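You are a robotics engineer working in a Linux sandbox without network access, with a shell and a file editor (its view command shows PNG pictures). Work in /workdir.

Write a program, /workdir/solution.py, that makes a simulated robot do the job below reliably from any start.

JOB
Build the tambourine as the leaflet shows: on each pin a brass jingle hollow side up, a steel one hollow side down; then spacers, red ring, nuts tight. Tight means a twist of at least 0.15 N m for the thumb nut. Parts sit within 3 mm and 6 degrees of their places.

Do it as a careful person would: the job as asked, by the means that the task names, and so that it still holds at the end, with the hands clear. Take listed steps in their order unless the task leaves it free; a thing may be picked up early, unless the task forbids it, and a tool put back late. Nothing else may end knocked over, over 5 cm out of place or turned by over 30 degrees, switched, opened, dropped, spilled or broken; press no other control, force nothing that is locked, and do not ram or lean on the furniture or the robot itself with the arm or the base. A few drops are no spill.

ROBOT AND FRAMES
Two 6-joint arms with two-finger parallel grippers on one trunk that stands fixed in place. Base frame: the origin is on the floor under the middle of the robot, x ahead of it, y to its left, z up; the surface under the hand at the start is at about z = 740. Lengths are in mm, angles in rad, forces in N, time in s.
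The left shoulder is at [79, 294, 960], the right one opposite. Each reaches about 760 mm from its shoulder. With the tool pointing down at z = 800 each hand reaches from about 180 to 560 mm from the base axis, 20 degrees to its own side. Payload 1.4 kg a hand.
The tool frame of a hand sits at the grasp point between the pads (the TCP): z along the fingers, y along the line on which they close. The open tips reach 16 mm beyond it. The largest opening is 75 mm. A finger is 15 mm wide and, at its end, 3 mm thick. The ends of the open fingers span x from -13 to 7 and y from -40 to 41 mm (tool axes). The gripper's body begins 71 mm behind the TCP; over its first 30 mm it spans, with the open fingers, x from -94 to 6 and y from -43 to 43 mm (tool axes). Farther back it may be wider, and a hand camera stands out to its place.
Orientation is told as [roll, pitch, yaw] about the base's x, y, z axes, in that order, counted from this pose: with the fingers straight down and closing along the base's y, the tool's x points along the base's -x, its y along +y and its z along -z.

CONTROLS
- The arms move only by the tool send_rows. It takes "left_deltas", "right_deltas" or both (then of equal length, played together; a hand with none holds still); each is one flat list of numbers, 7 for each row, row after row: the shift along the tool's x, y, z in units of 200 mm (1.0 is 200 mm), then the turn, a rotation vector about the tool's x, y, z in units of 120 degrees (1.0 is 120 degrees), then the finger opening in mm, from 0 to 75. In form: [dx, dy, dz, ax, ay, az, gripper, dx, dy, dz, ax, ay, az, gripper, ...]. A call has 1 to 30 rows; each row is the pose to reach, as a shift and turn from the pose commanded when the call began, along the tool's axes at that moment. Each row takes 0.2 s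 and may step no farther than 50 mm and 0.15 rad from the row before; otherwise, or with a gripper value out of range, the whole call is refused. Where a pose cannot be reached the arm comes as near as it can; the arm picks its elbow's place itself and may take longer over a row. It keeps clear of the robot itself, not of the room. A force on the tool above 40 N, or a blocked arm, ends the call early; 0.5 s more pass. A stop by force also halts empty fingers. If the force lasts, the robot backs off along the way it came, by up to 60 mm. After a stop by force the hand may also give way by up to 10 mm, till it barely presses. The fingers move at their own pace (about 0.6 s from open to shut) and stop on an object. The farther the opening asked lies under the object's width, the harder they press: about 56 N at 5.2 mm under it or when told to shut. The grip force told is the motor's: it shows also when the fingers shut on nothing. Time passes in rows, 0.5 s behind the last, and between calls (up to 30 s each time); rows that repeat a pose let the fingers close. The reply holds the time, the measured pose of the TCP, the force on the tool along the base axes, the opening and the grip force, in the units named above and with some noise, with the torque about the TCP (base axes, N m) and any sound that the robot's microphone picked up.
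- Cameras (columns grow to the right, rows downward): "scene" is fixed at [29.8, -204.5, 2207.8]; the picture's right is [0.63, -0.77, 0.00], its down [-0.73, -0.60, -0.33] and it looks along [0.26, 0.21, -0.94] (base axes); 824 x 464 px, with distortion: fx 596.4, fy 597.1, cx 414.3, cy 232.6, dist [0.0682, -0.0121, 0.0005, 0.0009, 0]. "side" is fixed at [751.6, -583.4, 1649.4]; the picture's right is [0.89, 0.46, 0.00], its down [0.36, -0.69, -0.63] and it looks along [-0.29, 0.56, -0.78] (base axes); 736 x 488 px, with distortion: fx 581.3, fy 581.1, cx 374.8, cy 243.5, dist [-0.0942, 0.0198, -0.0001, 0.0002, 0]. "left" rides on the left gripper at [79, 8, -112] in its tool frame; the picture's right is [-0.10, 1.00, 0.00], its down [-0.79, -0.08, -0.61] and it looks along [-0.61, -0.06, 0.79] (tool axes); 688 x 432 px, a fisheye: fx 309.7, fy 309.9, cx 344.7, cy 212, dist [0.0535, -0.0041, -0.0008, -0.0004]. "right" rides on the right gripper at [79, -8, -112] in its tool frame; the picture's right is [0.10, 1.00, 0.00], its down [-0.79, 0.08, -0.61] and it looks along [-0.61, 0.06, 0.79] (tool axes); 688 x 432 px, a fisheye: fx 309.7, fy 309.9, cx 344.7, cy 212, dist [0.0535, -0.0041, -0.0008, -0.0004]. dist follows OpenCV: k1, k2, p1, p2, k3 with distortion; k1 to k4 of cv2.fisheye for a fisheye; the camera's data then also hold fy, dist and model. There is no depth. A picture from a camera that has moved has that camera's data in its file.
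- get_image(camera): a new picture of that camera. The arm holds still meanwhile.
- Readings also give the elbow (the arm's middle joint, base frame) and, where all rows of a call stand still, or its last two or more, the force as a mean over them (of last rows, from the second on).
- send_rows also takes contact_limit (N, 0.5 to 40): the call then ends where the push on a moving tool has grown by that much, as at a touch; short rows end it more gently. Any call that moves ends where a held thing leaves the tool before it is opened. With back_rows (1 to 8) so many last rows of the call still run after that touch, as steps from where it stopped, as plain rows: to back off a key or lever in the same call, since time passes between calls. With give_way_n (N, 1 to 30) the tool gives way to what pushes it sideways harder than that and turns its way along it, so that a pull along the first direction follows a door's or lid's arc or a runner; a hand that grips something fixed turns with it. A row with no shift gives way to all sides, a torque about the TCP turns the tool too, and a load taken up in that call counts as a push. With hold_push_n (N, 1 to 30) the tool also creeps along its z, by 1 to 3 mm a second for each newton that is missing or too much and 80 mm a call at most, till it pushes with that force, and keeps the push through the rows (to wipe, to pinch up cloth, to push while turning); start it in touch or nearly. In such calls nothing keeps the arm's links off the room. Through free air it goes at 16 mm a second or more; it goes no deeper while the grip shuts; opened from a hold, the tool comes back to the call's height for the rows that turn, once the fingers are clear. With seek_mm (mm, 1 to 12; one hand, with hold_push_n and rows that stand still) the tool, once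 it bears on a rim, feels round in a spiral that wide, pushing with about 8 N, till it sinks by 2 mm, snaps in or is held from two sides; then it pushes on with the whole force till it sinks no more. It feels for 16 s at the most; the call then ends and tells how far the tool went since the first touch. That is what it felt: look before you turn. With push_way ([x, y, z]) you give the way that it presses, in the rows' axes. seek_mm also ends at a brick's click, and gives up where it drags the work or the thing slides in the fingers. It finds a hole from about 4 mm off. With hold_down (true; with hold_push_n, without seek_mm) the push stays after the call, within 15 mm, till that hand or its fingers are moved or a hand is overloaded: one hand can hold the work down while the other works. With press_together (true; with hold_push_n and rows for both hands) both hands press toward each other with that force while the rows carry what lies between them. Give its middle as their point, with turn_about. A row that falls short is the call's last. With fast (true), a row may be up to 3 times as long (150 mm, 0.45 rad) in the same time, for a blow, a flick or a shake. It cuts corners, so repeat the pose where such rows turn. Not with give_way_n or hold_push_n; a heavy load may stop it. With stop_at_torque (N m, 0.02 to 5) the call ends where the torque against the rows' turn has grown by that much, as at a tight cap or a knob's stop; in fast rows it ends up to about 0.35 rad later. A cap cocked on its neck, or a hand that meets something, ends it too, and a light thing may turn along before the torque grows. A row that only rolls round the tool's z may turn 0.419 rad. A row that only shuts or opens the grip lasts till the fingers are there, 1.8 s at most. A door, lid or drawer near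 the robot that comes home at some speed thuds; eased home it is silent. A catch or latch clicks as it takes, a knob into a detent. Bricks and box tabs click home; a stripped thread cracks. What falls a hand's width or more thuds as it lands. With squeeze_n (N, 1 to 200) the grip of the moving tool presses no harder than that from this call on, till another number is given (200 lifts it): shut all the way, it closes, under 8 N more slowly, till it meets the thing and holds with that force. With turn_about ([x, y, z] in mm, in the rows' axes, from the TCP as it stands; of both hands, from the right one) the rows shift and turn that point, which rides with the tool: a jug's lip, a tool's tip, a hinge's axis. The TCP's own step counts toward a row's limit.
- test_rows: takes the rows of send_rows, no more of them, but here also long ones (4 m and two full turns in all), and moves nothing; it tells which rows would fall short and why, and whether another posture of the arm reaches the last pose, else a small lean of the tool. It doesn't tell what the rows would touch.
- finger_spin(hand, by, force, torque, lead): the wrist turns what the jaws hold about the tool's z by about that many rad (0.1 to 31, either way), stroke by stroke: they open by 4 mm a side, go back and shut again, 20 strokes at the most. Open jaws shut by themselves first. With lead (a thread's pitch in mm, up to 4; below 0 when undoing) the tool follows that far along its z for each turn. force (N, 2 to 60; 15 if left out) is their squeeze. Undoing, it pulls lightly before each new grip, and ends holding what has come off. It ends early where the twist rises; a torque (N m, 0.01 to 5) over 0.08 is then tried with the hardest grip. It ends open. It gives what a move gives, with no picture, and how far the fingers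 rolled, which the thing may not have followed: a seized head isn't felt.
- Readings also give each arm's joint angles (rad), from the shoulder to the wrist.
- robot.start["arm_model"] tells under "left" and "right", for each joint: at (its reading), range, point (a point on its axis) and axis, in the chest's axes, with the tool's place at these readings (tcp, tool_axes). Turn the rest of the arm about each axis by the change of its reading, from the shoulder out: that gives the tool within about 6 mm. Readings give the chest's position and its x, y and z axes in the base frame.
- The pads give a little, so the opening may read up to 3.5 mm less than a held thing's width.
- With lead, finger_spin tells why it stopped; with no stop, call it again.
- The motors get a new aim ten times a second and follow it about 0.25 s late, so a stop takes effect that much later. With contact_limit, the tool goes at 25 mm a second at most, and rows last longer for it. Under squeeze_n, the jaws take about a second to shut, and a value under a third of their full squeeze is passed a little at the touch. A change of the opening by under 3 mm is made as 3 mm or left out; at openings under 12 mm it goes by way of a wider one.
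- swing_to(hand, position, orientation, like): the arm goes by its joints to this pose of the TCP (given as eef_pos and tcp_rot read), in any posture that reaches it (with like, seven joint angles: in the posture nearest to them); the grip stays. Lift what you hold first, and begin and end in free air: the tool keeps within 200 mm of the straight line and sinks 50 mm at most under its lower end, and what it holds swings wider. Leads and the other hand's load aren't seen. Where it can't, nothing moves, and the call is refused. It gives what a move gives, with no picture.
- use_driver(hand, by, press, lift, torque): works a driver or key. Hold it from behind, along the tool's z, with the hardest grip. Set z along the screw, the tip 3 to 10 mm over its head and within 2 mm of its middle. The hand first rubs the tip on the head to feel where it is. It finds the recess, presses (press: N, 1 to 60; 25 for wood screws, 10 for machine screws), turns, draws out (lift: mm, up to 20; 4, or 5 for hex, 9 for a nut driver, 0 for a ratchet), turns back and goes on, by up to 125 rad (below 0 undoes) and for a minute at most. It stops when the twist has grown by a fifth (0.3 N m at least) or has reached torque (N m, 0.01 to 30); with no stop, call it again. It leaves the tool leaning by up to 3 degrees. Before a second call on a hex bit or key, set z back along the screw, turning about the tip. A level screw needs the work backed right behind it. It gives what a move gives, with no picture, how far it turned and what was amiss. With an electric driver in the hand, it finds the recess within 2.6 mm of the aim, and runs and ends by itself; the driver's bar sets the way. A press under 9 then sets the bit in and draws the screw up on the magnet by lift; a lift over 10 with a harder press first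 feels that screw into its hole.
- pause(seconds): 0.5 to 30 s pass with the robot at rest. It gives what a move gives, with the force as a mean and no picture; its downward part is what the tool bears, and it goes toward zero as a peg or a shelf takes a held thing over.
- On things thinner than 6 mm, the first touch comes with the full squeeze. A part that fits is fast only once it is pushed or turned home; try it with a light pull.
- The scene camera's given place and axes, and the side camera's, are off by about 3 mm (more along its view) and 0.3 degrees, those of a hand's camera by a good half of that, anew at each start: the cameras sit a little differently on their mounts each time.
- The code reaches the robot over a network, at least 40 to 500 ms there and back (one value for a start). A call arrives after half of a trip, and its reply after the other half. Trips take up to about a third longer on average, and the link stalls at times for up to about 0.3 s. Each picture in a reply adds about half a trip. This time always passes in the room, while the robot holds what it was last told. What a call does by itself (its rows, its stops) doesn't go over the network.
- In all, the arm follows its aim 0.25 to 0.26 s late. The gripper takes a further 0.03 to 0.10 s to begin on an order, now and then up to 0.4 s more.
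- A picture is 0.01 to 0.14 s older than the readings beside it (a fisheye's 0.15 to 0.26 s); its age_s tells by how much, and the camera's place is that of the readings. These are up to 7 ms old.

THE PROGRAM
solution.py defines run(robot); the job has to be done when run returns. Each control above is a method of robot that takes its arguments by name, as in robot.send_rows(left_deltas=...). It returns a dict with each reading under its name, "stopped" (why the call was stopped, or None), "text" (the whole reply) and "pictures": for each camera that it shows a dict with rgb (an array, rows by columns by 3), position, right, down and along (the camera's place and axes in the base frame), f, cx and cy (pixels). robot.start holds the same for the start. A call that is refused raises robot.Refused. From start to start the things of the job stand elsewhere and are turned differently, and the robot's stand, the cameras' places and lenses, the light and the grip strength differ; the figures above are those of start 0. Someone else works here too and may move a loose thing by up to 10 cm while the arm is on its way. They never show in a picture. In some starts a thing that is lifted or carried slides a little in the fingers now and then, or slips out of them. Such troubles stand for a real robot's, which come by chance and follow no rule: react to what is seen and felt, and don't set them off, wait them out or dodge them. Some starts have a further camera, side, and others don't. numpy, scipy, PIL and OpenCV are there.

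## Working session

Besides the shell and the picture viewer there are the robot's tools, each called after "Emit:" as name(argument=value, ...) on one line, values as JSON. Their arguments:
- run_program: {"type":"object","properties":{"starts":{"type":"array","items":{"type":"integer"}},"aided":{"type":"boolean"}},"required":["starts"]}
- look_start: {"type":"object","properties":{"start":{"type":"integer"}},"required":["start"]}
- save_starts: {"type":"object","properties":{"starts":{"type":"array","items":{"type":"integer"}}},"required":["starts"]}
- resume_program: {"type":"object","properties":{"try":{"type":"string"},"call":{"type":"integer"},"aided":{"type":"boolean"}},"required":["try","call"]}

Start 0 reads:
clock: 0.0
left_eef_pos: [339.9, 200.1, 956.7]
left_tcp_rot: [-0.002, 0.003, -0.009]
left_force: [1.0, 0.1, 0.3]
left_torque: [0.0, 0.01, 0.0]
left_opening: 75.2
left_grip_force: 0.0
left_joint angles: [0.298, 0.262, 0.0, 1.621, 1.262, 1.569, 0.291]
left_elbow: [143.8, 273.9, 1215.0]
right_eef_pos: [268.2, -452.9, 982.3]
right_tcp_rot: [-0.009, 0.008, -0.011]
right_force: [-0.1, -0.9, -0.4]
right_torque: [0.02, -0.01, 0.01]
right_opening: 75.2
right_grip_force: 0.0
right_joint angles: [-0.539, 0.089, 0.0, 1.726, 1.33, 1.583, -0.529]
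right_elbow: [97.1, -322.0, 1223.0]
chest position: [0.1, -0.0, 960.1]
chest axes: [[1.0, 0.0, 0.0], [0.0, 1.0, 0.0], [0.0, 0.0, 1.0]]
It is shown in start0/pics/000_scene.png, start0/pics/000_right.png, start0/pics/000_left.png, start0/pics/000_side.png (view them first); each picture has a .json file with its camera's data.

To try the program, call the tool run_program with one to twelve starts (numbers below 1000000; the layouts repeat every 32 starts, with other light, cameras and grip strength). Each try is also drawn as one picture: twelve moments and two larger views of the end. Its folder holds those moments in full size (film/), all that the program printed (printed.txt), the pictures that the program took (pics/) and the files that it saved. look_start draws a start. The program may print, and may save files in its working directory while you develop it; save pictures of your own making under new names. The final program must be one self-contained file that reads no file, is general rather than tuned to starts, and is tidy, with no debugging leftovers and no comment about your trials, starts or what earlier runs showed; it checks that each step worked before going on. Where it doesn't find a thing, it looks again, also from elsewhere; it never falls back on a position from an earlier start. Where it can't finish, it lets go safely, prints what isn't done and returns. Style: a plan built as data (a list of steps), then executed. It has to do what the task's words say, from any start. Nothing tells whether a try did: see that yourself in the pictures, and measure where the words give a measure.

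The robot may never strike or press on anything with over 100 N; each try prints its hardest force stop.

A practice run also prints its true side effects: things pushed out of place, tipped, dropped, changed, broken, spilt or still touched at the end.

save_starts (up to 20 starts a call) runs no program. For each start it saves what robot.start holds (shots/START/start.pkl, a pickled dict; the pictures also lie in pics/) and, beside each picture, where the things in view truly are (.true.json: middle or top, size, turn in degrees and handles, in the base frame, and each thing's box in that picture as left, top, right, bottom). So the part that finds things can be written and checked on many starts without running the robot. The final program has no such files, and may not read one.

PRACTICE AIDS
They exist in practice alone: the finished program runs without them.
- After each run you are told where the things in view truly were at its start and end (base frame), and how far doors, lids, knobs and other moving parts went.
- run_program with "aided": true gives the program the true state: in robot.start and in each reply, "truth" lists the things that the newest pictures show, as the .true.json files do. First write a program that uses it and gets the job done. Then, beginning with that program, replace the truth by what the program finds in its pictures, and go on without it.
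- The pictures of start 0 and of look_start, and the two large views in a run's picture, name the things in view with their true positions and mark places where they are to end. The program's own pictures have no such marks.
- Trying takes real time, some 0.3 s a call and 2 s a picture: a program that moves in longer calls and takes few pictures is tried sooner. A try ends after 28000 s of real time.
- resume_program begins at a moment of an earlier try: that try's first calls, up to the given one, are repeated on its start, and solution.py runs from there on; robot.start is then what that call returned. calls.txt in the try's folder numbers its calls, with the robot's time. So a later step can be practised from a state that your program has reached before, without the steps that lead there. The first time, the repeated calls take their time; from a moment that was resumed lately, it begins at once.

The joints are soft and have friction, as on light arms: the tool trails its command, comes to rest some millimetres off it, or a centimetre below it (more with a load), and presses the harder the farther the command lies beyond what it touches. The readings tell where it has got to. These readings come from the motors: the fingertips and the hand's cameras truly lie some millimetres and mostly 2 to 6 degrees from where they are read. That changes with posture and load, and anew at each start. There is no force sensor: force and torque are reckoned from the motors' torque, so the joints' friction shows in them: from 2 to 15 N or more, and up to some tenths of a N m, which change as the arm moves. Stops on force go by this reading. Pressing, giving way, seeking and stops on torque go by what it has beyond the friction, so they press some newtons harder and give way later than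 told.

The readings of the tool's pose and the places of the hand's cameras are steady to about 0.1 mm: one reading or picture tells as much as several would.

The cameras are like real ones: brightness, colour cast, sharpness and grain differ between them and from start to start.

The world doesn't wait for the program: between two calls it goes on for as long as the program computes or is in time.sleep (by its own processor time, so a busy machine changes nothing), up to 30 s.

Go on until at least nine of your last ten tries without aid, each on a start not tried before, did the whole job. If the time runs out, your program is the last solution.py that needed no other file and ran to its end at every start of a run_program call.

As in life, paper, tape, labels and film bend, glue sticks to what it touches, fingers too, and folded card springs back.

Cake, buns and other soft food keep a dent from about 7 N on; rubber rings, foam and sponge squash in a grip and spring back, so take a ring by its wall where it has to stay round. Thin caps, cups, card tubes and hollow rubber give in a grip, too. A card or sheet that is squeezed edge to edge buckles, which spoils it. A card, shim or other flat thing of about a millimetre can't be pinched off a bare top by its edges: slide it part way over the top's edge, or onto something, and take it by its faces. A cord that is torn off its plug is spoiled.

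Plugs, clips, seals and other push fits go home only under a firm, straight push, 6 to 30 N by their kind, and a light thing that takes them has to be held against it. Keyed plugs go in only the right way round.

```bash
cd /workdir; ls -laR . | head -60; nproc; free -g; python3 -V
```

```text
.:
total 16
drwxr-xr-x  4 agent agent 4096 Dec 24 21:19 .
drwxr-xr-x 22 root  root  4096 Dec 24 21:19 ..
drwxr-xr-x  2 agent agent 4096 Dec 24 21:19 pics
drwxr-xr-x  3 agent agent 4096 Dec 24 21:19 start0

./pics:
total 8
drwxr-xr-x 2 agent agent 4096 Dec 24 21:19 .
drwxr-xr-x 4 agent agent 4096 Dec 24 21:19 ..

./start0:
total 12
drwxr-xr-x 3 agent agent 4096 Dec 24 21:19 .
drwxr-xr-x 4 agent agent 4096 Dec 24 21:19 ..
drwxr-xr-x 2 agent agent 4096 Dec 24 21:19 pics

./start0/pics:
total 1848
drwxr-xr-x 2 agent agent   4096 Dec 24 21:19 .
drwxr-xr-x 3 agent agent   4096 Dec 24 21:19 ..
-rw-r--r-- 1 agent agent    275 Jan  1  1970 000_left.json
-rw-r--r-- 1 agent agent 399021 Jan  1  1970 000_left.png
-rw-r--r-- 1 agent agent    275 Jan  1  1970 000_right.json
-rw-r--r-- 1 agent agent 379009 Jan  1  1970 000_right.png
-rw-r--r-- 1 agent agent    273 Jan  1  1970 000_scene.json
-rw-r--r-- 1 agent agent 609747 Jan  1  1970 000_scene.png
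-rw-r--r-- 1 agent agent    272 Jan  1  1970 000_side.json
-rw-r--r-- 1 agent agent 471388 Jan  1  1970 000_side.png
2
               total        used        free      shared  buff/cache   available
Mem:               3           0           3           0           0           3
Swap:              0           0           0
Python 3.13.15
```

View /workdir/start0/pics/000_scene.png

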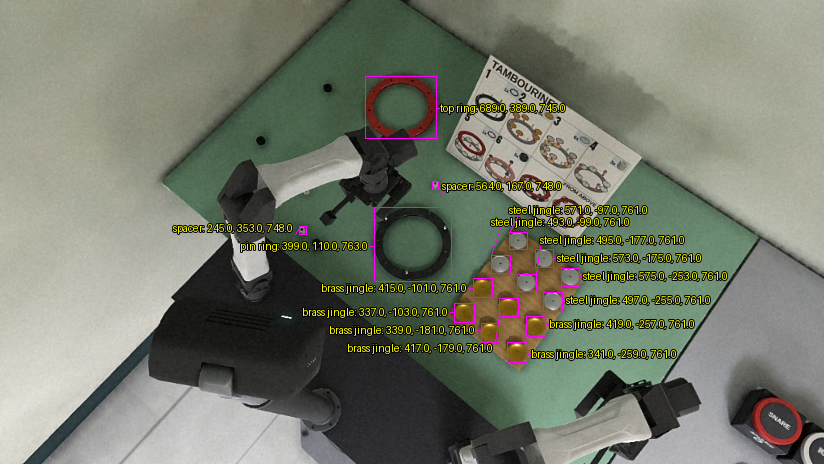

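View /workdir/start0/pics/000_right.png

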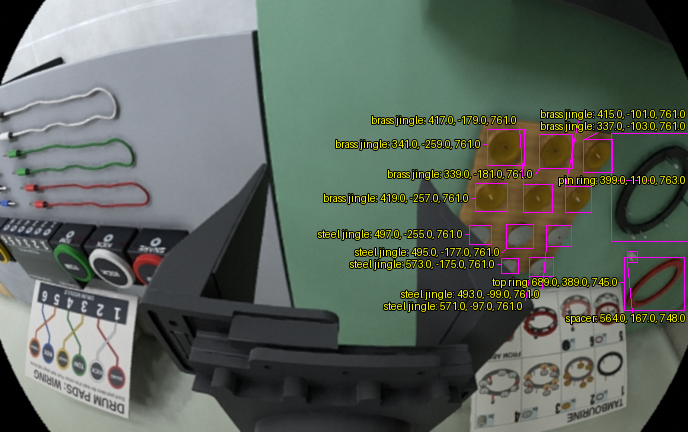

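View /workdir/start0/pics/000_left.png

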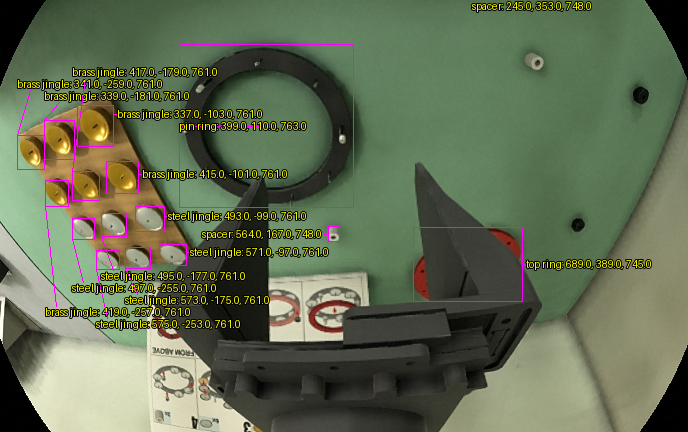

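View /workdir/start0/pics/000_side.png

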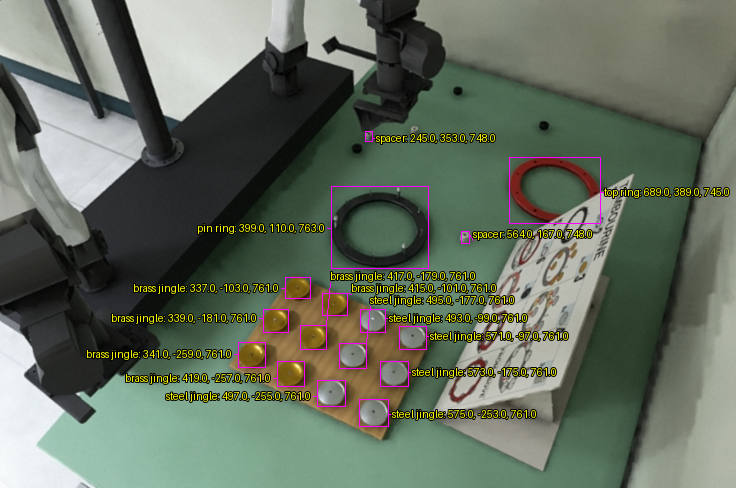

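Emit:
save_starts(starts=[0,1,2,3,4,5,6,7,8,9,10,11,12,13,14,15])

```text
shots/0: start.pkl, pics/000_scene.true.json, pics/000_right.true.json, pics/000_left.true.json, pics/000_side.true.json
shots/1: start.pkl, pics/000_scene.true.json, pics/000_right.true.json, pics/000_left.true.json, pics/000_side.true.json
shots/2: start.pkl, pics/000_scene.true.json, pics/000_right.true.json, pics/000_left.true.json, pics/000_side.true.json
shots/3: start.pkl, pics/000_scene.true.json, pics/000_right.true.json, pics/000_left.true.json, pics/000_side.true.json
shots/4: start.pkl, pics/000_scene.true.json, pics/000_right.true.json, pics/000_left.true.json, pics/000_side.true.json
shots/5: start.pkl, pics/000_scene.true.json, pics/000_right.true.json, pics/000_left.true.json, pics/000_side.true.json
shots/6: start.pkl, pics/000_scene.true.json, pics/000_right.true.json, pics/000_left.true.json, pics/000_side.true.json
shots/7: start.pkl, pics/000_scene.true.json, pics/000_right.true.json, pics/000_left.true.json, pics/000_side.true.json
shots/8: start.pkl, pics/000_scene.true.json, pics/000_right.true.json, pics/000_left.true.json, pics/000_side.true.json
shots/9: start.pkl, pics/000_scene.true.json, pics/000_right.true.json, pics/000_left.true.json, pics/000_side.true.json
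shots/10: start.pkl, pics/000_scene.true.json, pics/000_right.true.json, pics/000_left.true.json, pics/000_side.true.json
shots/11: start.pkl, pics/000_scene.true.json, pics/000_right.true.json, pics/000_left.true.json, pics/000_side.true.json
shots/12: start.pkl, pics/000_scene.true.json, pics/000_right.true.json, pics/000_left.true.json, pics/000_side.true.json
shots/13: start.pkl, pics/000_scene.true.json, pics/000_right.true.json, pics/000_left.true.json, pics/000_side.true.json
shots/14: start.pkl, pics/000_scene.true.json, pics/000_right.true.json, pics/000_left.true.json, pics/000_side.true.json
shots/15: start.pkl, pics/000_scene.true.json, pics/000_right.true.json, pics/000_left.true.json, pics/000_side.true.json
```

```bash
cd /workdir; cat start0/pics/*.json; pip list 2>/dev/null | head -50
```

```text
{"position": [261.1, 208.5, 1068.5], "right": [0.1058, 0.9944, -0.0003], "down": [0.7886, -0.0837, 0.6093], "along": [0.6058, -0.0648, -0.793], "f": 309.7, "cx": 344.7, "cy": 212.0, "fy": 309.9, "dist": [0.0535, -0.0041, -0.0008, -0.0004], "model": "fisheye", "age_s": 0.218}{"position": [189.4, -459.7, 1095.3], "right": [-0.0861, 0.9962, -0.0068], "down": [0.7927, 0.0726, 0.6052], "along": [0.6035, 0.0467, -0.796], "f": 309.7, "cx": 344.7, "cy": 212.0, "fy": 309.9, "dist": [0.0535, -0.0041, -0.0008, -0.0004], "model": "fisheye", "age_s": 0.208}{"position": [29.8, -204.5, 2207.8], "right": [0.6328, -0.7743, 0.0], "down": [-0.7301, -0.5966, -0.3332], "along": [0.258, 0.2109, -0.9429], "f": 596.4, "cx": 414.3, "cy": 232.6, "fy": 597.1, "dist": [0.0682, -0.0121, 0.0005, 0.0009, 0], "model": "radial", "age_s": 0.077}{"position": [751.6, -583.4, 1649.4], "right": [0.8864, 0.4628, 0.0], "down": [0.3587, -0.687, -0.632], "along": [-0.2925, 0.5602, -0.775], "f": 581.3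, "cx": 374.8, "cy": 243.5, "fy": 581.1, "dist": [-0.0942, 0.0198, -0.0001, 0.0002, 0], "model": "radial", "age_s": 0.092}
```

```bash
cd /workdir; ls shots/0 shots/0/pics; for c in scene left side; do echo $c; python3 -c "
import json
d=json.load(open('shots/0/pics/000_$c.true.json'))
print(type(d))
for t in (d if isinstance(d,list) else d.items()): print(t)
"; done; python3 -c "
import pickle
d=pickle.load(open('shots/0/start.pkl','rb'))
for k,v in d.items():
    if k=='pictures':
        for c,p in v.items(): print(c,{a:(b if a!='rgb' else b.shape) for a,b in p.items()})
    else: print(k,':',v)
"
```

```text
shots/0:
pics
start.pkl

shots/0/pics:
000_left.json
000_left.png
000_left.true.json
000_right.json
000_right.png
000_right.true.json
000_scene.json
000_scene.png
000_scene.true.json
000_side.json
000_side.png
000_side.true.json
scene
<class 'dict'>
('time_s', 0.0)
('things', [{'name': 'pin ring', 'centre': [399.0, 110.0, 763.0], 'size': [198.0, 195.0, 47.0], 'yaw': -120.0, 'tilt': 0, 'foot_top_z': [740.0, 787.0], 'box': [374, 207, 451, 281]}, {'name': 'top ring', 'centre': [689.0, 389.0, 745.0], 'size': [196.0, 198.0, 10.0], 'yaw': -73.0, 'tilt': 0, 'foot_top_z': [740.0, 750.0], 'box': [365, 76, 436, 138]}, {'name': 'brass jingle', 'centre': [337.0, -103.0, 761.0], 'size': [46.0, 44.0, 6.0], 'yaw': -88.0, 'tilt': 0, 'foot_top_z': [758.0, 763.0], 'box': [454, 303, 474, 322]}, {'name': 'steel jingle', 'centre': [493.0, -99.0, 761.0], 'size': [46.0, 44.0, 6.0], 'yaw': -88.0, 'tilt': 0, 'foot_top_z': [758.0, 763.0], 'box': [491, 255, 510, 273]}, {'name': 'brass jingle', 'centre': [339.0, -181.0, 761.0], 'size': [46.0, 44.0, 6.0], 'yaw': -88.0, 'tilt': 0, 'foot_top_z': [758.0, 763.0], 'box': [481, 323, 499, 342]}, {'name': 'steel jingle', 'centre': [495.0, -177.0,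 761.0], 'size': [46.0, 44.0, 6.0], 'yaw': -88.0, 'tilt': 0, 'foot_top_z': [758.0, 763.0], 'box': [517, 274, 536, 291]}, {'name': 'brass jingle', 'centre': [341.0, -259.0, 761.0], 'size': [46.0, 44.0, 6.0], 'yaw': -88.0, 'tilt': 0, 'foot_top_z': [758.0, 763.0], 'box': [507, 342, 527, 362]}, {'name': 'steel jingle', 'centre': [497.0, -255.0, 761.0], 'size': [46.0, 44.0, 6.0], 'yaw': -88.0, 'tilt': 0, 'foot_top_z': [758.0, 763.0], 'box': [543, 292, 562, 311]}, {'name': 'brass jingle', 'centre': [415.0, -101.0, 761.0], 'size': [46.0, 44.0, 6.0], 'yaw': -88.0, 'tilt': 0, 'foot_top_z': [758.0, 763.0], 'box': [473, 278, 492, 297]}, {'name': 'steel jingle', 'centre': [571.0, -97.0, 761.0], 'size': [46.0, 44.0, 6.0], 'yaw': -88.0, 'tilt': 0, 'foot_top_z': [758.0, 763.0], 'box': [509, 232, 527, 249]}, {'name': 'brass jingle', 'centre': [417.0, -179.0, 761.0], 'size': [46.0, 44.0, 6.0], 'yaw': -88.0, 'tilt': 0, 'foot_top_z': [758.0, 763.0], 'box': [499, 298, 518, 316]}, {'name': 'steel jingle', 'centre': [573.0, -175.0, 761.0], 'size': [46.0, 44.0, 6.0], 'yaw': -88.0, 'tilt': 0, 'foot_top_z': [758.0, 763.0], 'box': [535, 249, 553, 267]}, {'name': 'brass jingle', 'centre': [419.0, -257.0, 761.0], 'size': [46.0, 44.0, 6.0], 'yaw': -88.0, 'tilt': 0, 'foot_top_z': [758.0, 763.0], 'box': [526, 316, 545, 336]}, {'name': 'steel jingle', 'centre': [575.0, -253.0, 761.0], 'size': [46.0, 44.0, 6.0], 'yaw': -88.0, 'tilt': 0, 'foot_top_z': [758.0, 763.0], 'box': [561, 268, 579, 286]}, {'name': 'spacer', 'centre': [245.0, 353.0, 748.0], 'size': [16.0, 16.0, 16.0], 'yaw': -161.0, 'tilt': 0, 'foot_top_z': [740.0, 756.0], 'box': [299, 226, 306, 234]}, {'name': 'spacer', 'centre': [564.0, 167.0, 748.0], 'size': [16.0, 16.0, 16.0], 'yaw': -102.0, 'tilt': 0, 'foot_top_z': [740.0, 756.0], 'box': [432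, 181, 438, 189]}])
left
<class 'dict'>
('time_s', 0.0)
('things', [{'name': 'pin ring', 'centre': [399.0, 110.0, 763.0], 'size': [198.0, 195.0, 47.0], 'yaw': -120.0, 'tilt': 0, 'foot_top_z': [740.0, 787.0], 'box': [179, 44, 353, 207]}, {'name': 'top ring', 'centre': [689.0, 389.0, 745.0], 'size': [196.0, 198.0, 10.0], 'yaw': -73.0, 'tilt': 0, 'foot_top_z': [740.0, 750.0], 'box': [413, 227, 522, 301]}, {'name': 'brass jingle', 'centre': [337.0, -103.0, 761.0], 'size': [46.0, 44.0, 6.0], 'yaw': -88.0, 'tilt': 0, 'foot_top_z': [758.0, 763.0], 'box': [77, 105, 113, 146]}, {'name': 'steel jingle', 'centre': [493.0, -99.0, 761.0], 'size': [46.0, 44.0, 6.0], 'yaw': -88.0, 'tilt': 0, 'foot_top_z': [758.0, 763.0], 'box': [135, 206, 164, 231]}, {'name': 'brass jingle', 'centre': [339.0, -181.0, 761.0], 'size': [46.0, 44.0, 6.0], 'yaw': -88.0, 'tilt': 0, 'foot_top_z': [758.0, 763.0], 'box': [44, 120, 74, 159]}, {'name': 'steel jingle', 'centre': [495.0, -177.0, 761.0], 'size': [46.0, 44.0, 6.0], 'yaw': -88.0, 'tilt': 0, 'foot_top_z': [758.0, 763.0], 'box': [101, 213, 126, 236]}, {'name': 'brass jingle', 'centre': [341.0, -259.0, 761.0], 'size': [46.0, 44.0, 6.0], 'yaw': -88.0, 'tilt': 0, 'foot_top_z': [758.0, 763.0], 'box': [17, 135, 44, 169]}, {'name': 'steel jingle', 'centre': [497.0, -255.0, 761.0], 'size': [46.0, 44.0, 6.0], 'yaw': -88.0, 'tilt': 0, 'foot_top_z': [758.0, 763.0], 'box': [72, 218, 94, 239]}, {'name': 'brass jingle', 'centre': [415.0, -101.0, 761.0], 'size': [46.0, 44.0, 6.0], 'yaw': -88.0, 'tilt': 0, 'foot_top_z': [758.0, 763.0], 'box': [106, 161, 138, 193]}, {'name': 'steel jingle', 'centre': [571.0, -97.0, 761.0], 'size': [46.0, 44.0, 6.0], 'yaw': -88.0, 'tilt': 0, 'foot_top_z': [758.0, 763.0], 'box': [159, 244, 186, 265]}, {'name': 'brass jingle', 'centre': [417.0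, -179.0, 761.0], 'size': [46.0, 44.0, 6.0], 'yaw': -88.0, 'tilt': 0, 'foot_top_z': [758.0, 763.0], 'box': [72, 171, 99, 200]}, {'name': 'steel jingle', 'centre': [573.0, -175.0, 761.0], 'size': [46.0, 44.0, 6.0], 'yaw': -88.0, 'tilt': 0, 'foot_top_z': [758.0, 763.0], 'box': [125, 247, 150, 268]}, {'name': 'brass jingle', 'centre': [419.0, -257.0, 761.0], 'size': [46.0, 44.0, 6.0], 'yaw': -88.0, 'tilt': 0, 'foot_top_z': [758.0, 763.0], 'box': [45, 180, 68, 206]}, {'name': 'steel jingle', 'centre': [575.0, -253.0, 761.0], 'size': [46.0, 44.0, 6.0], 'yaw': -88.0, 'tilt': 0, 'foot_top_z': [758.0, 763.0], 'box': [96, 250, 119, 269]}, {'name': 'spacer', 'centre': [245.0, 353.0, 748.0], 'size': [16.0, 16.0, 16.0], 'yaw': -161.0, 'tilt': 0, 'foot_top_z': [740.0, 756.0], 'box': [472, -35, 498, -13]}, {'name': 'spacer', 'centre': [564.0, 167.0, 748.0], 'size': [16.0, 16.0, 16.0], 'yaw': -102.0, 'tilt': 0, 'foot_top_z': [740.0, 756.0], 'box': [328, 226, 339, 241]}])
side
<class 'dict'>
('time_s', 0.0)
('things', [{'name': 'pin ring', 'centre': [399.0, 110.0, 763.0], 'size': [198.0, 195.0, 47.0], 'yaw': -120.0, 'tilt': 0, 'foot_top_z': [740.0, 787.0], 'box': [331, 186, 428, 268]}, {'name': 'top ring', 'centre': [689.0, 389.0, 745.0], 'size': [196.0, 198.0, 10.0], 'yaw': -73.0, 'tilt': 0, 'foot_top_z': [740.0, 750.0], 'box': [509, 157, 600, 223]}, {'name': 'brass jingle', 'centre': [337.0, -103.0, 761.0], 'size': [46.0, 44.0, 6.0], 'yaw': -88.0, 'tilt': 0, 'foot_top_z': [758.0, 763.0], 'box': [285, 277, 310, 298]}, {'name': 'steel jingle', 'centre': [493.0, -99.0, 761.0], 'size': [46.0, 44.0, 6.0], 'yaw': -88.0, 'tilt': 0, 'foot_top_z': [758.0, 763.0], 'box': [360, 309, 385, 332]}, {'name': 'brass jingle', 'centre': [339.0, -181.0, 761.0], 'size': [46.0, 44.0, 6.0], 'yaw': -88.0, 'tilt':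 0, 'foot_top_z': [758.0, 763.0], 'box': [263, 309, 288, 332]}, {'name': 'steel jingle', 'centre': [495.0, -177.0, 761.0], 'size': [46.0, 44.0, 6.0], 'yaw': -88.0, 'tilt': 0, 'foot_top_z': [758.0, 763.0], 'box': [339, 343, 366, 368]}, {'name': 'brass jingle', 'centre': [341.0, -259.0, 761.0], 'size': [46.0, 44.0, 6.0], 'yaw': -88.0, 'tilt': 0, 'foot_top_z': [758.0, 763.0], 'box': [238, 342, 265, 367]}, {'name': 'steel jingle', 'centre': [497.0, -255.0, 761.0], 'size': [46.0, 44.0, 6.0], 'yaw': -88.0, 'tilt': 0, 'foot_top_z': [758.0, 763.0], 'box': [317, 380, 345, 406]}, {'name': 'brass jingle', 'centre': [415.0, -101.0, 761.0], 'size': [46.0, 44.0, 6.0], 'yaw': -88.0, 'tilt': 0, 'foot_top_z': [758.0, 763.0], 'box': [322, 293, 347, 315]}, {'name': 'steel jingle', 'centre': [571.0, -97.0, 761.0], 'size': [46.0, 44.0, 6.0], 'yaw': -88.0, 'tilt': 0, 'foot_top_z': [758.0, 763.0], 'box': [399, 326, 426, 349]}, {'name': 'brass jingle', 'centre': [417.0, -179.0, 761.0], 'size': [46.0, 44.0, 6.0], 'yaw': -88.0, 'tilt': 0, 'foot_top_z': [758.0, 763.0], 'box': [300, 325, 326, 349]}, {'name': 'steel jingle', 'centre': [573.0, -175.0, 761.0], 'size': [46.0, 44.0, 6.0], 'yaw': -88.0, 'tilt': 0, 'foot_top_z': [758.0, 763.0], 'box': [380, 361, 408, 386]}, {'name': 'brass jingle', 'centre': [419.0, -257.0, 761.0], 'size': [46.0, 44.0, 6.0], 'yaw': -88.0, 'tilt': 0, 'foot_top_z': [758.0, 763.0], 'box': [277, 361, 304, 386]}, {'name': 'steel jingle', 'centre': [575.0, -253.0, 761.0], 'size': [46.0, 44.0, 6.0], 'yaw': -88.0, 'tilt': 0, 'foot_top_z': [758.0, 763.0], 'box': [359, 399, 388, 426]}, {'name': 'spacer', 'centre': [245.0, 353.0, 748.0], 'size': [16.0, 16.0, 16.0], 'yaw': -161.0, 'tilt': 0, 'foot_top_z': [740.0, 756.0], 'box': [365, 131, 372, 141]}, {'name': 'spacer', 'centre': [564.0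, 167.0, 748.0], 'size': [16.0, 16.0, 16.0], 'yaw': -102.0, 'tilt': 0, 'foot_top_z': [740.0, 756.0], 'box': [461, 231, 469, 243]}])
stopped : None
text : clock: 0.0
left_eef_pos: [339.9, 200.1, 956.7]
left_tcp_rot: [-0.002, 0.003, -0.009]
left_force: [1.0, 0.1, 0.3]
left_torque: [0.0, 0.01, 0.0]
left_opening: 75.2
left_grip_force: 0.0
left_joint angles: [0.298, 0.262, 0.0, 1.621, 1.262, 1.569, 0.291]
left_elbow: [143.8, 273.9, 1215.0]
right_eef_pos: [268.2, -452.9, 982.3]
right_tcp_rot: [-0.009, 0.008, -0.011]
right_force: [-0.1, -0.9, -0.4]
right_torque: [0.02, -0.01, 0.01]
right_opening: 75.2
right_grip_force: 0.0
right_joint angles: [-0.539, 0.089, 0.0, 1.726, 1.33, 1.583, -0.529]
right_elbow: [97.1, -322.0, 1223.0]
chest position: [0.1, -0.0, 960.1]
chest axes: [[1.0, 0.0, 0.0], [0.0, 1.0, 0.0], [0.0, 0.0, 1.0]]
clock : 0.0
left_eef_pos : [339.9, 200.1, 956.7]
left_tcp_rot : [-0.002, 0.003, -0.009]
left_force : [1.0, 0.1, 0.3]
left_torque : [0.0, 0.01, 0.0]
left_opening : 75.2
left_grip_force : 0.0
left_joint angles : [0.298, 0.262, 0.0, 1.621, 1.262, 1.569, 0.291]
left_elbow : [143.8, 273.9, 1215.0]
right_eef_pos : [268.2, -452.9, 982.3]
right_tcp_rot : [-0.009, 0.008, -0.011]
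right_force : [-0.1, -0.9, -0.4]
right_torque : [0.02, -0.01, 0.01]
right_opening : 75.2
right_grip_force : 0.0
right_joint angles : [-0.539, 0.089, 0.0, 1.726, 1.33, 1.583, -0.529]
right_elbow : [97.1, -322.0, 1223.0]
chest position : [0.1, -0.0, 960.1]
chest axes : [[1.0, 0.0, 0.0], [0.0, 1.0, 0.0], [0.0, 0.0, 1.0]]
scene {'position': array([  29.8, -204.5, 2207.8]), 'right': array([ 0.6328, -0.7743,  0.    ]), 'down': array([-0.7301, -0.5966, -0.3332]), 'along': array([ 0.258 ,  0.2109, -0.9429]), 'f': 596.4, 'cx': 414.3, 'cy': 232.6, 'fy': 597.1, 'dist': array([ 0.0682, -0.0121,  0.0005,  0.0009,  0.    ]), 'model': 'radial', 'age_s': 0.077, 'rgb': (464, 824, 3)}
right {'position': array([ 189.4, -459.7, 1095.3]), 'right': array([-0.0861,  0.9962, -0.0068]), 'down': array([0.7927, 0.0726, 0.6052]), 'along': array([ 0.6035,  0.0467, -0.796 ]), 'f': 309.7, 'cx': 344.7, 'cy': 212.0, 'fy': 309.9, 'dist': array([ 0.0535, -0.0041, -0.0008, -0.0004]), 'model': 'fisheye', 'age_s': 0.208, 'rgb': (432, 688, 3)}
left {'position': array([ 261.1,  208.5, 1068.5]), 'right': array([ 1.058e-01,  9.944e-01, -3.000e-04]), 'down': array([ 0.7886, -0.0837,  0.6093]), 'along': array([ 0.6058, -0.0648, -0.793 ]), 'f': 309.7, 'cx': 344.7, 'cy': 212.0, 'fy': 309.9, 'dist': array([ 0.0535, -0.0041, -0.0008, -0.0004]), 'model': 'fisheye', 'age_s': 0.218, 'rgb': (432, 688, 3)}
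side {'position': array([ 751.6, -583.4, 1649.4]), 'right': array([0.8864, 0.4628, 0.    ]), 'down': array([ 0.3587, -0.687 , -0.632 ]), 'along': array([-0.2925,  0.5602, -0.775 ]), 'f': 581.3, 'cx': 374.8, 'cy': 243.5, 'fy': 581.1, 'dist': array([-0.0942,  0.0198, -0.0001,  0.0002,  0.    ]), 'model': 'radial', 'age_s': 0.092, 'rgb': (488, 736, 3)}
arm_model : {'left': {'at': [0.29932, 0.26197, 0.0, 1.62211, 1.26117, 1.56853, 0.2913], 'range': [[-2.58309, 3.01942], [-1.53589, 2.05949], [0.0, 0.0], [0.03491, 3.05433], [-1.53589, 1.53589], [0.03491, 3.10669], [-2.05949, 2.05949]], 'point': [[60.0, 300.0, -40.9], [79.1, 294.1, 0.0], [79.1, 294.1, 0.0], [144.4, 273.9, 255.0], [384.8, 199.8, 236.6], [422.3, 188.2, 162.4], [384.4, 199.8, 127.3]], 'axis': [[0.0, 0.0, -1.0], [0.2948, 0.9556, 0.0], [0.0, 0.0, 0.0], [0.2948, 0.9556, 0.0], [0.2948, 0.9556, 0.0], [0.9556, -0.2948, -0.0035], [0.0041, 0.0012, 1.0]], 'slides': [False, False, False, False, False, False, False], 'tcp': [339.9, 200.0, -3.5], 'tool_axes': [[-1.0, 0.008, 0.0041], [0.008, 1.0, -0.0012], [-0.0041, -0.0012, -1.0]]}, 'right': {'at': [-0.53966, 0.08849, 0.0, 1.72526, 1.33029, 1.58266, -0.52866], 'range': [[-2.58309, 3.01942], [-1.53589, 2.05949], [0.0, 0.0], [0.03491, 3.05433], [-1.53589, 1.53589], [0.03491, 3.10669], [-2.05949, 2.05949]], 'point': [[60.0, -300.0, -40.9], [77.2, -310.3, 0.0], [77.2, -310.3, 0.0], [97.2, -322.2, 263.0], [313.6, -451.9, 262.3], [347.3, -472.1, 188.2], [313.1, -452.1, 153.0]], 'axis': [[0.0, 0.0, 1.0], [0.5139, 0.8579, 0.0], [0.0, 0.0, 0.0], [0.5139, 0.8579, 0.0], [0.5139, 0.8579, 0.0], [-0.8579, 0.5139, 0.0025], [-0.0083, -0.009, -0.9999]], 'slides': [False, False, False, False, False, False, False], 'tcp': [268.0, -452.8, 22.3], 'tool_axes': [[-0.9999, 0.0111, 0.0082], [0.0111,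 0.9999, -0.0091], [-0.0083, -0.009, -0.9999]]}}
```

```bash
cd /workdir; mkdir -p dev; cat > dev/mont.py <<'E'
import sys, cv2, numpy as np
def mont(files, cols, out, scale=1.0):
    ims=[cv2.imread(f) for f in files]
    ims=[i for i in ims if i is not None]
    h=max(i.shape[0] for i in ims); w=max(i.shape[1] for i in ims)
    rows=(len(ims)+cols-1)//cols
    M=np.zeros((rows*h,cols*w,3),np.uint8)
    for k,i in enumerate(ims):
        M[(k//cols)*h:(k//cols)*h+i.shape[0],(k%cols)*w:(k%cols)*w+i.shape[1]]=i
    if scale!=1: M=cv2.resize(M,None,fx=scale,fy=scale,interpolation=cv2.INTER_AREA if scale<1 else cv2.INTER_CUBIC)
    cv2.imwrite(out,M)
if __name__=='__main__':
    mont(sys.argv[4:],int(sys.argv[2]),sys.argv[1],float(sys.argv[3]))
E
python3 dev/mont.py dev/m1.png 2 1 shots/{0,1,2,3,4,5}/pics/000_scene.png
python3 dev/mont.py dev/m2.png 2 1 shots/{6,7,8,9,10,11}/pics/000_scene.png
python3 - <<'E'
import cv2
i=cv2.imread('shots/0/pics/000_scene.png')
cv2.imwrite('dev/c1.png',cv2.resize(i[40:260,430:660],None,fx=5,fy=5,interpolation=cv2.INTER_CUBIC))
E
```

```text
(no output)
```

View /workdir/dev/m1.png

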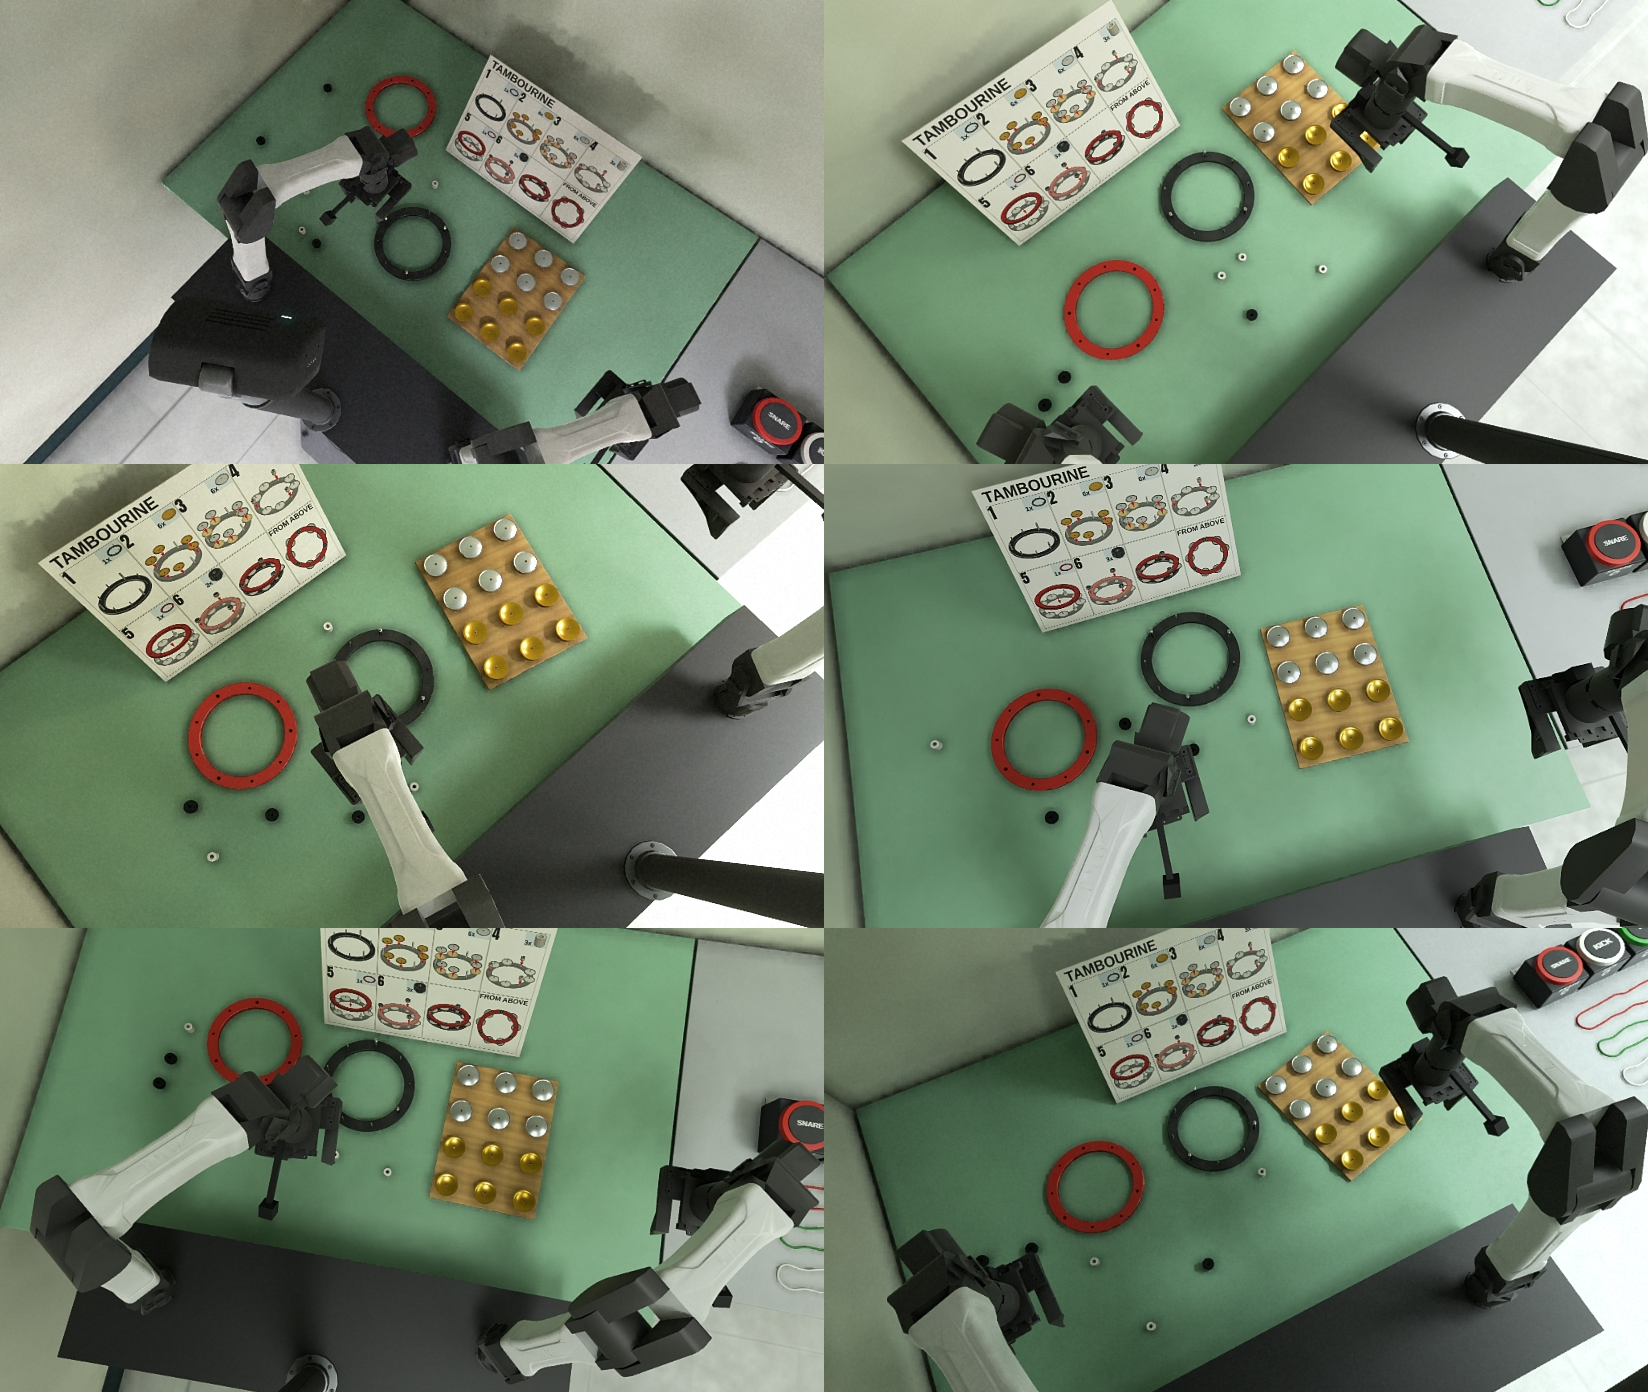

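View /workdir/dev/m2.png

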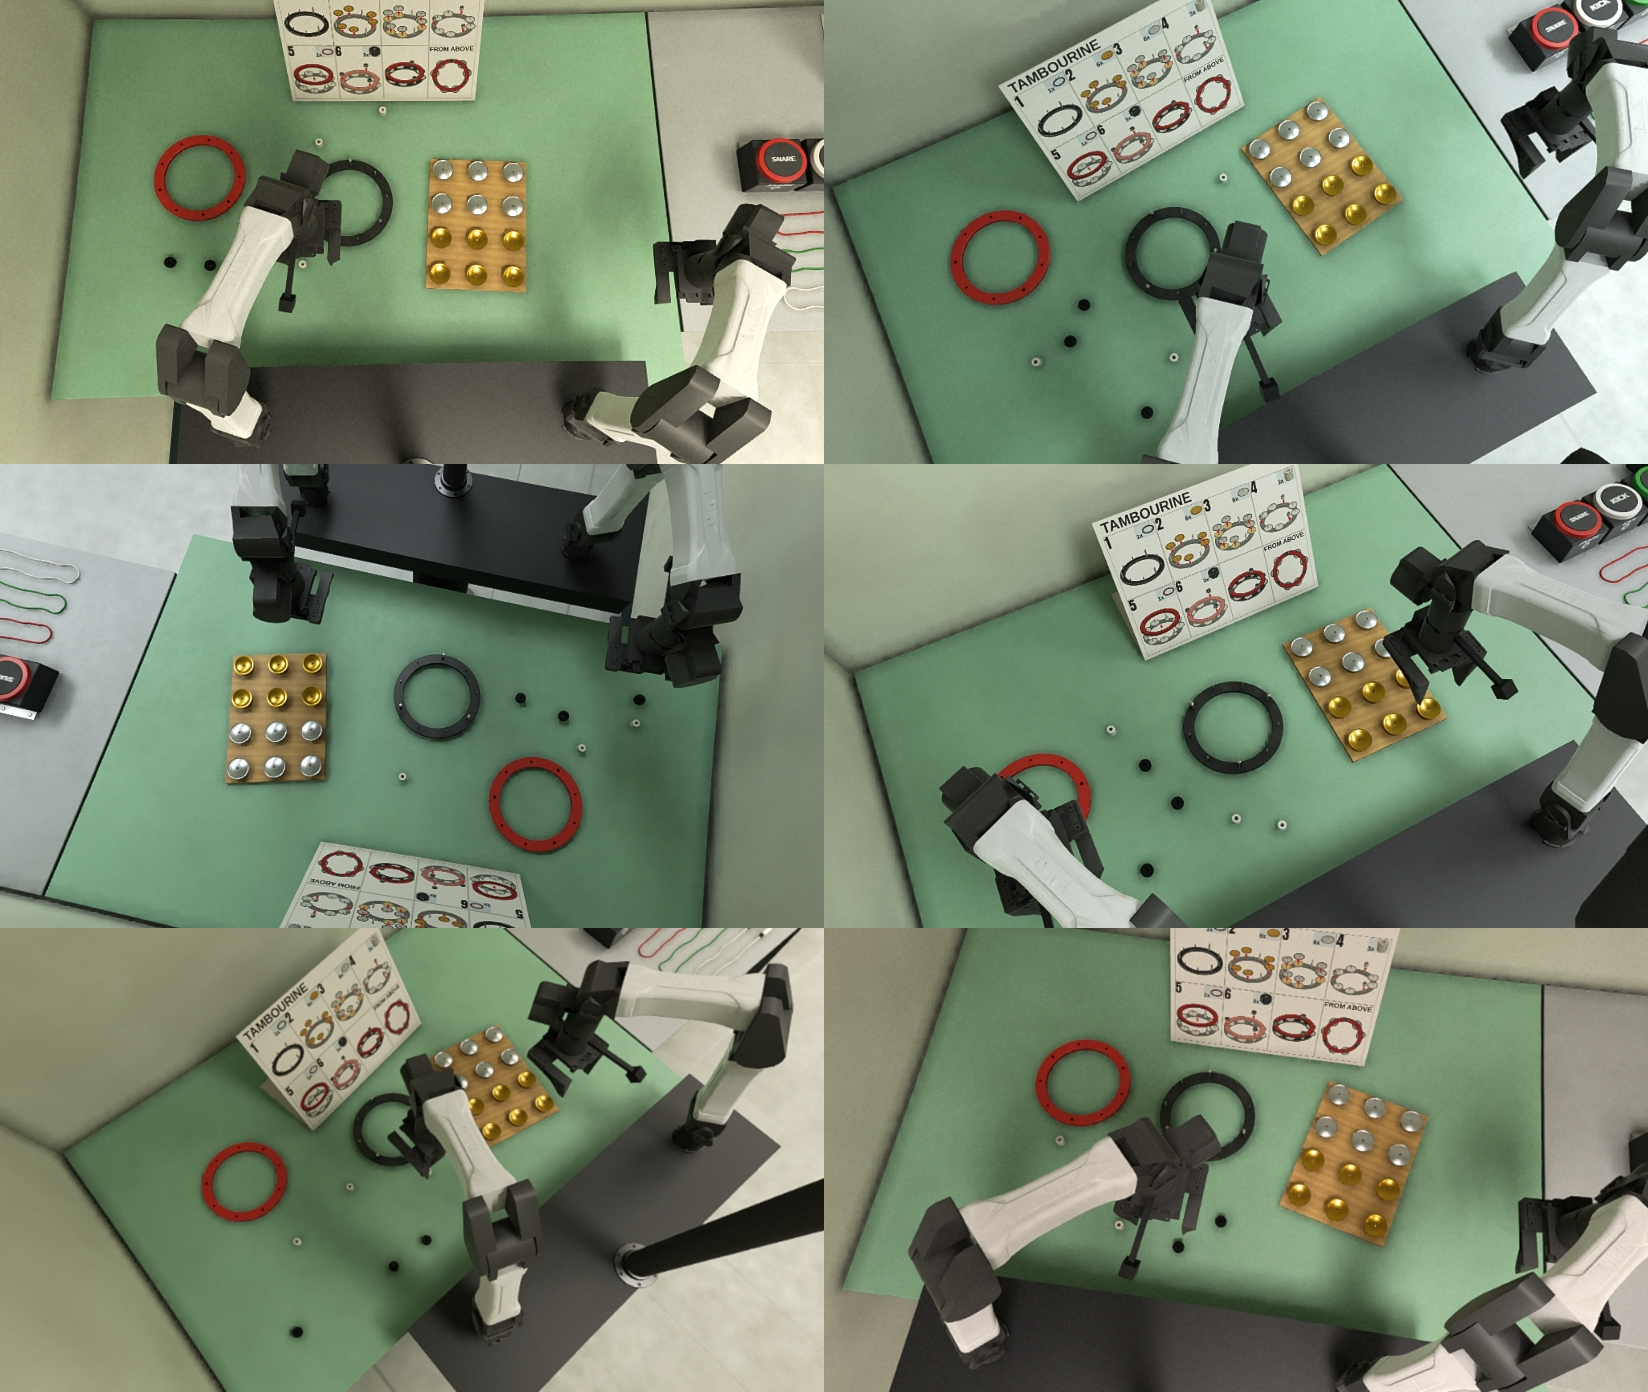

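View /workdir/dev/c1.png

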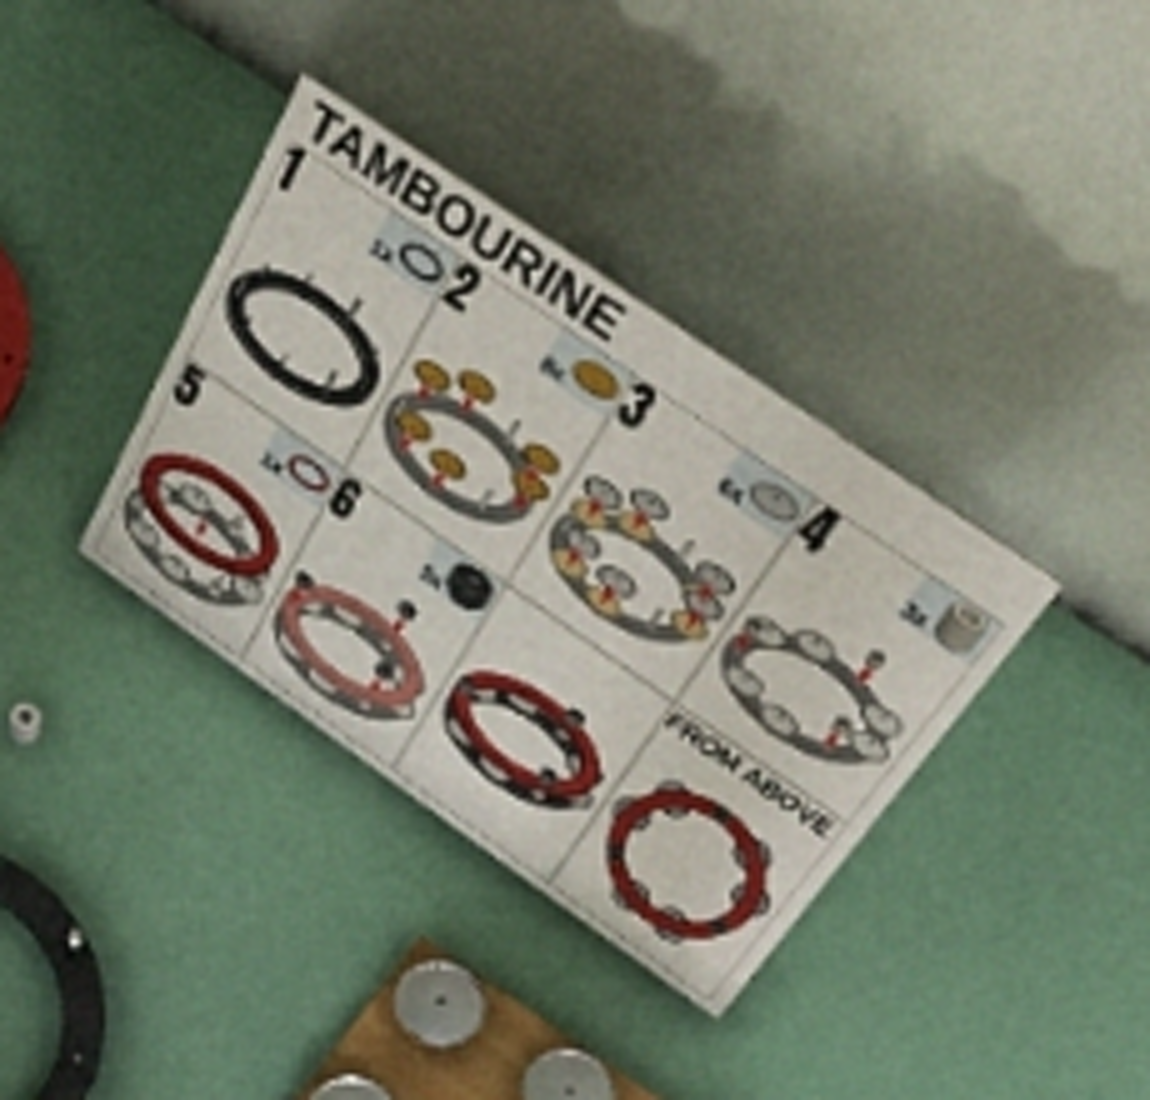

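Emit:
save_starts(starts=[16,17,18,19,20,21,22,23,24,25,26,27,28,29,30,31])

```text
shots/16: start.pkl, pics/000_scene.true.json, pics/000_right.true.json, pics/000_left.true.json, pics/000_side.true.json
shots/17: start.pkl, pics/000_scene.true.json, pics/000_right.true.json, pics/000_left.true.json, pics/000_side.true.json
shots/18: start.pkl, pics/000_scene.true.json, pics/000_right.true.json, pics/000_left.true.json, pics/000_side.true.json
shots/19: start.pkl, pics/000_scene.true.json, pics/000_right.true.json, pics/000_left.true.json, pics/000_side.true.json
shots/20: start.pkl, pics/000_scene.true.json, pics/000_right.true.json, pics/000_left.true.json, pics/000_side.true.json
shots/21: start.pkl, pics/000_scene.true.json, pics/000_right.true.json, pics/000_left.true.json, pics/000_side.true.json
shots/22: start.pkl, pics/000_scene.true.json, pics/000_right.true.json, pics/000_left.true.json, pics/000_side.true.json
shots/23: start.pkl, pics/000_scene.true.json, pics/000_right.true.json, pics/000_left.true.json, pics/000_side.true.json
shots/24: start.pkl, pics/000_scene.true.json, pics/000_right.true.json, pics/000_left.true.json, pics/000_side.true.json
shots/25: start.pkl, pics/000_scene.true.json, pics/000_right.true.json, pics/000_left.true.json, pics/000_side.true.json
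shots/26: start.pkl, pics/000_scene.true.json, pics/000_right.true.json, pics/000_left.true.json, pics/000_side.true.json
shots/27: start.pkl, pics/000_scene.true.json, pics/000_right.true.json, pics/000_left.true.json, pics/000_side.true.json
shots/28: start.pkl, pics/000_scene.true.json, pics/000_right.true.json, pics/000_left.true.json, pics/000_side.true.json
shots/29: start.pkl, pics/000_scene.true.json, pics/000_right.true.json, pics/000_left.true.json, pics/000_side.true.json
shots/30: start.pkl, pics/000_scene.true.json, pics/000_right.true.json, pics/000_left.true.json, pics/000_side.true.json
shots/31: start.pkl, pics/000_scene.true.json, pics/000_right.true.json, pics/000_left.true.json, pics/000_side.true.json
```

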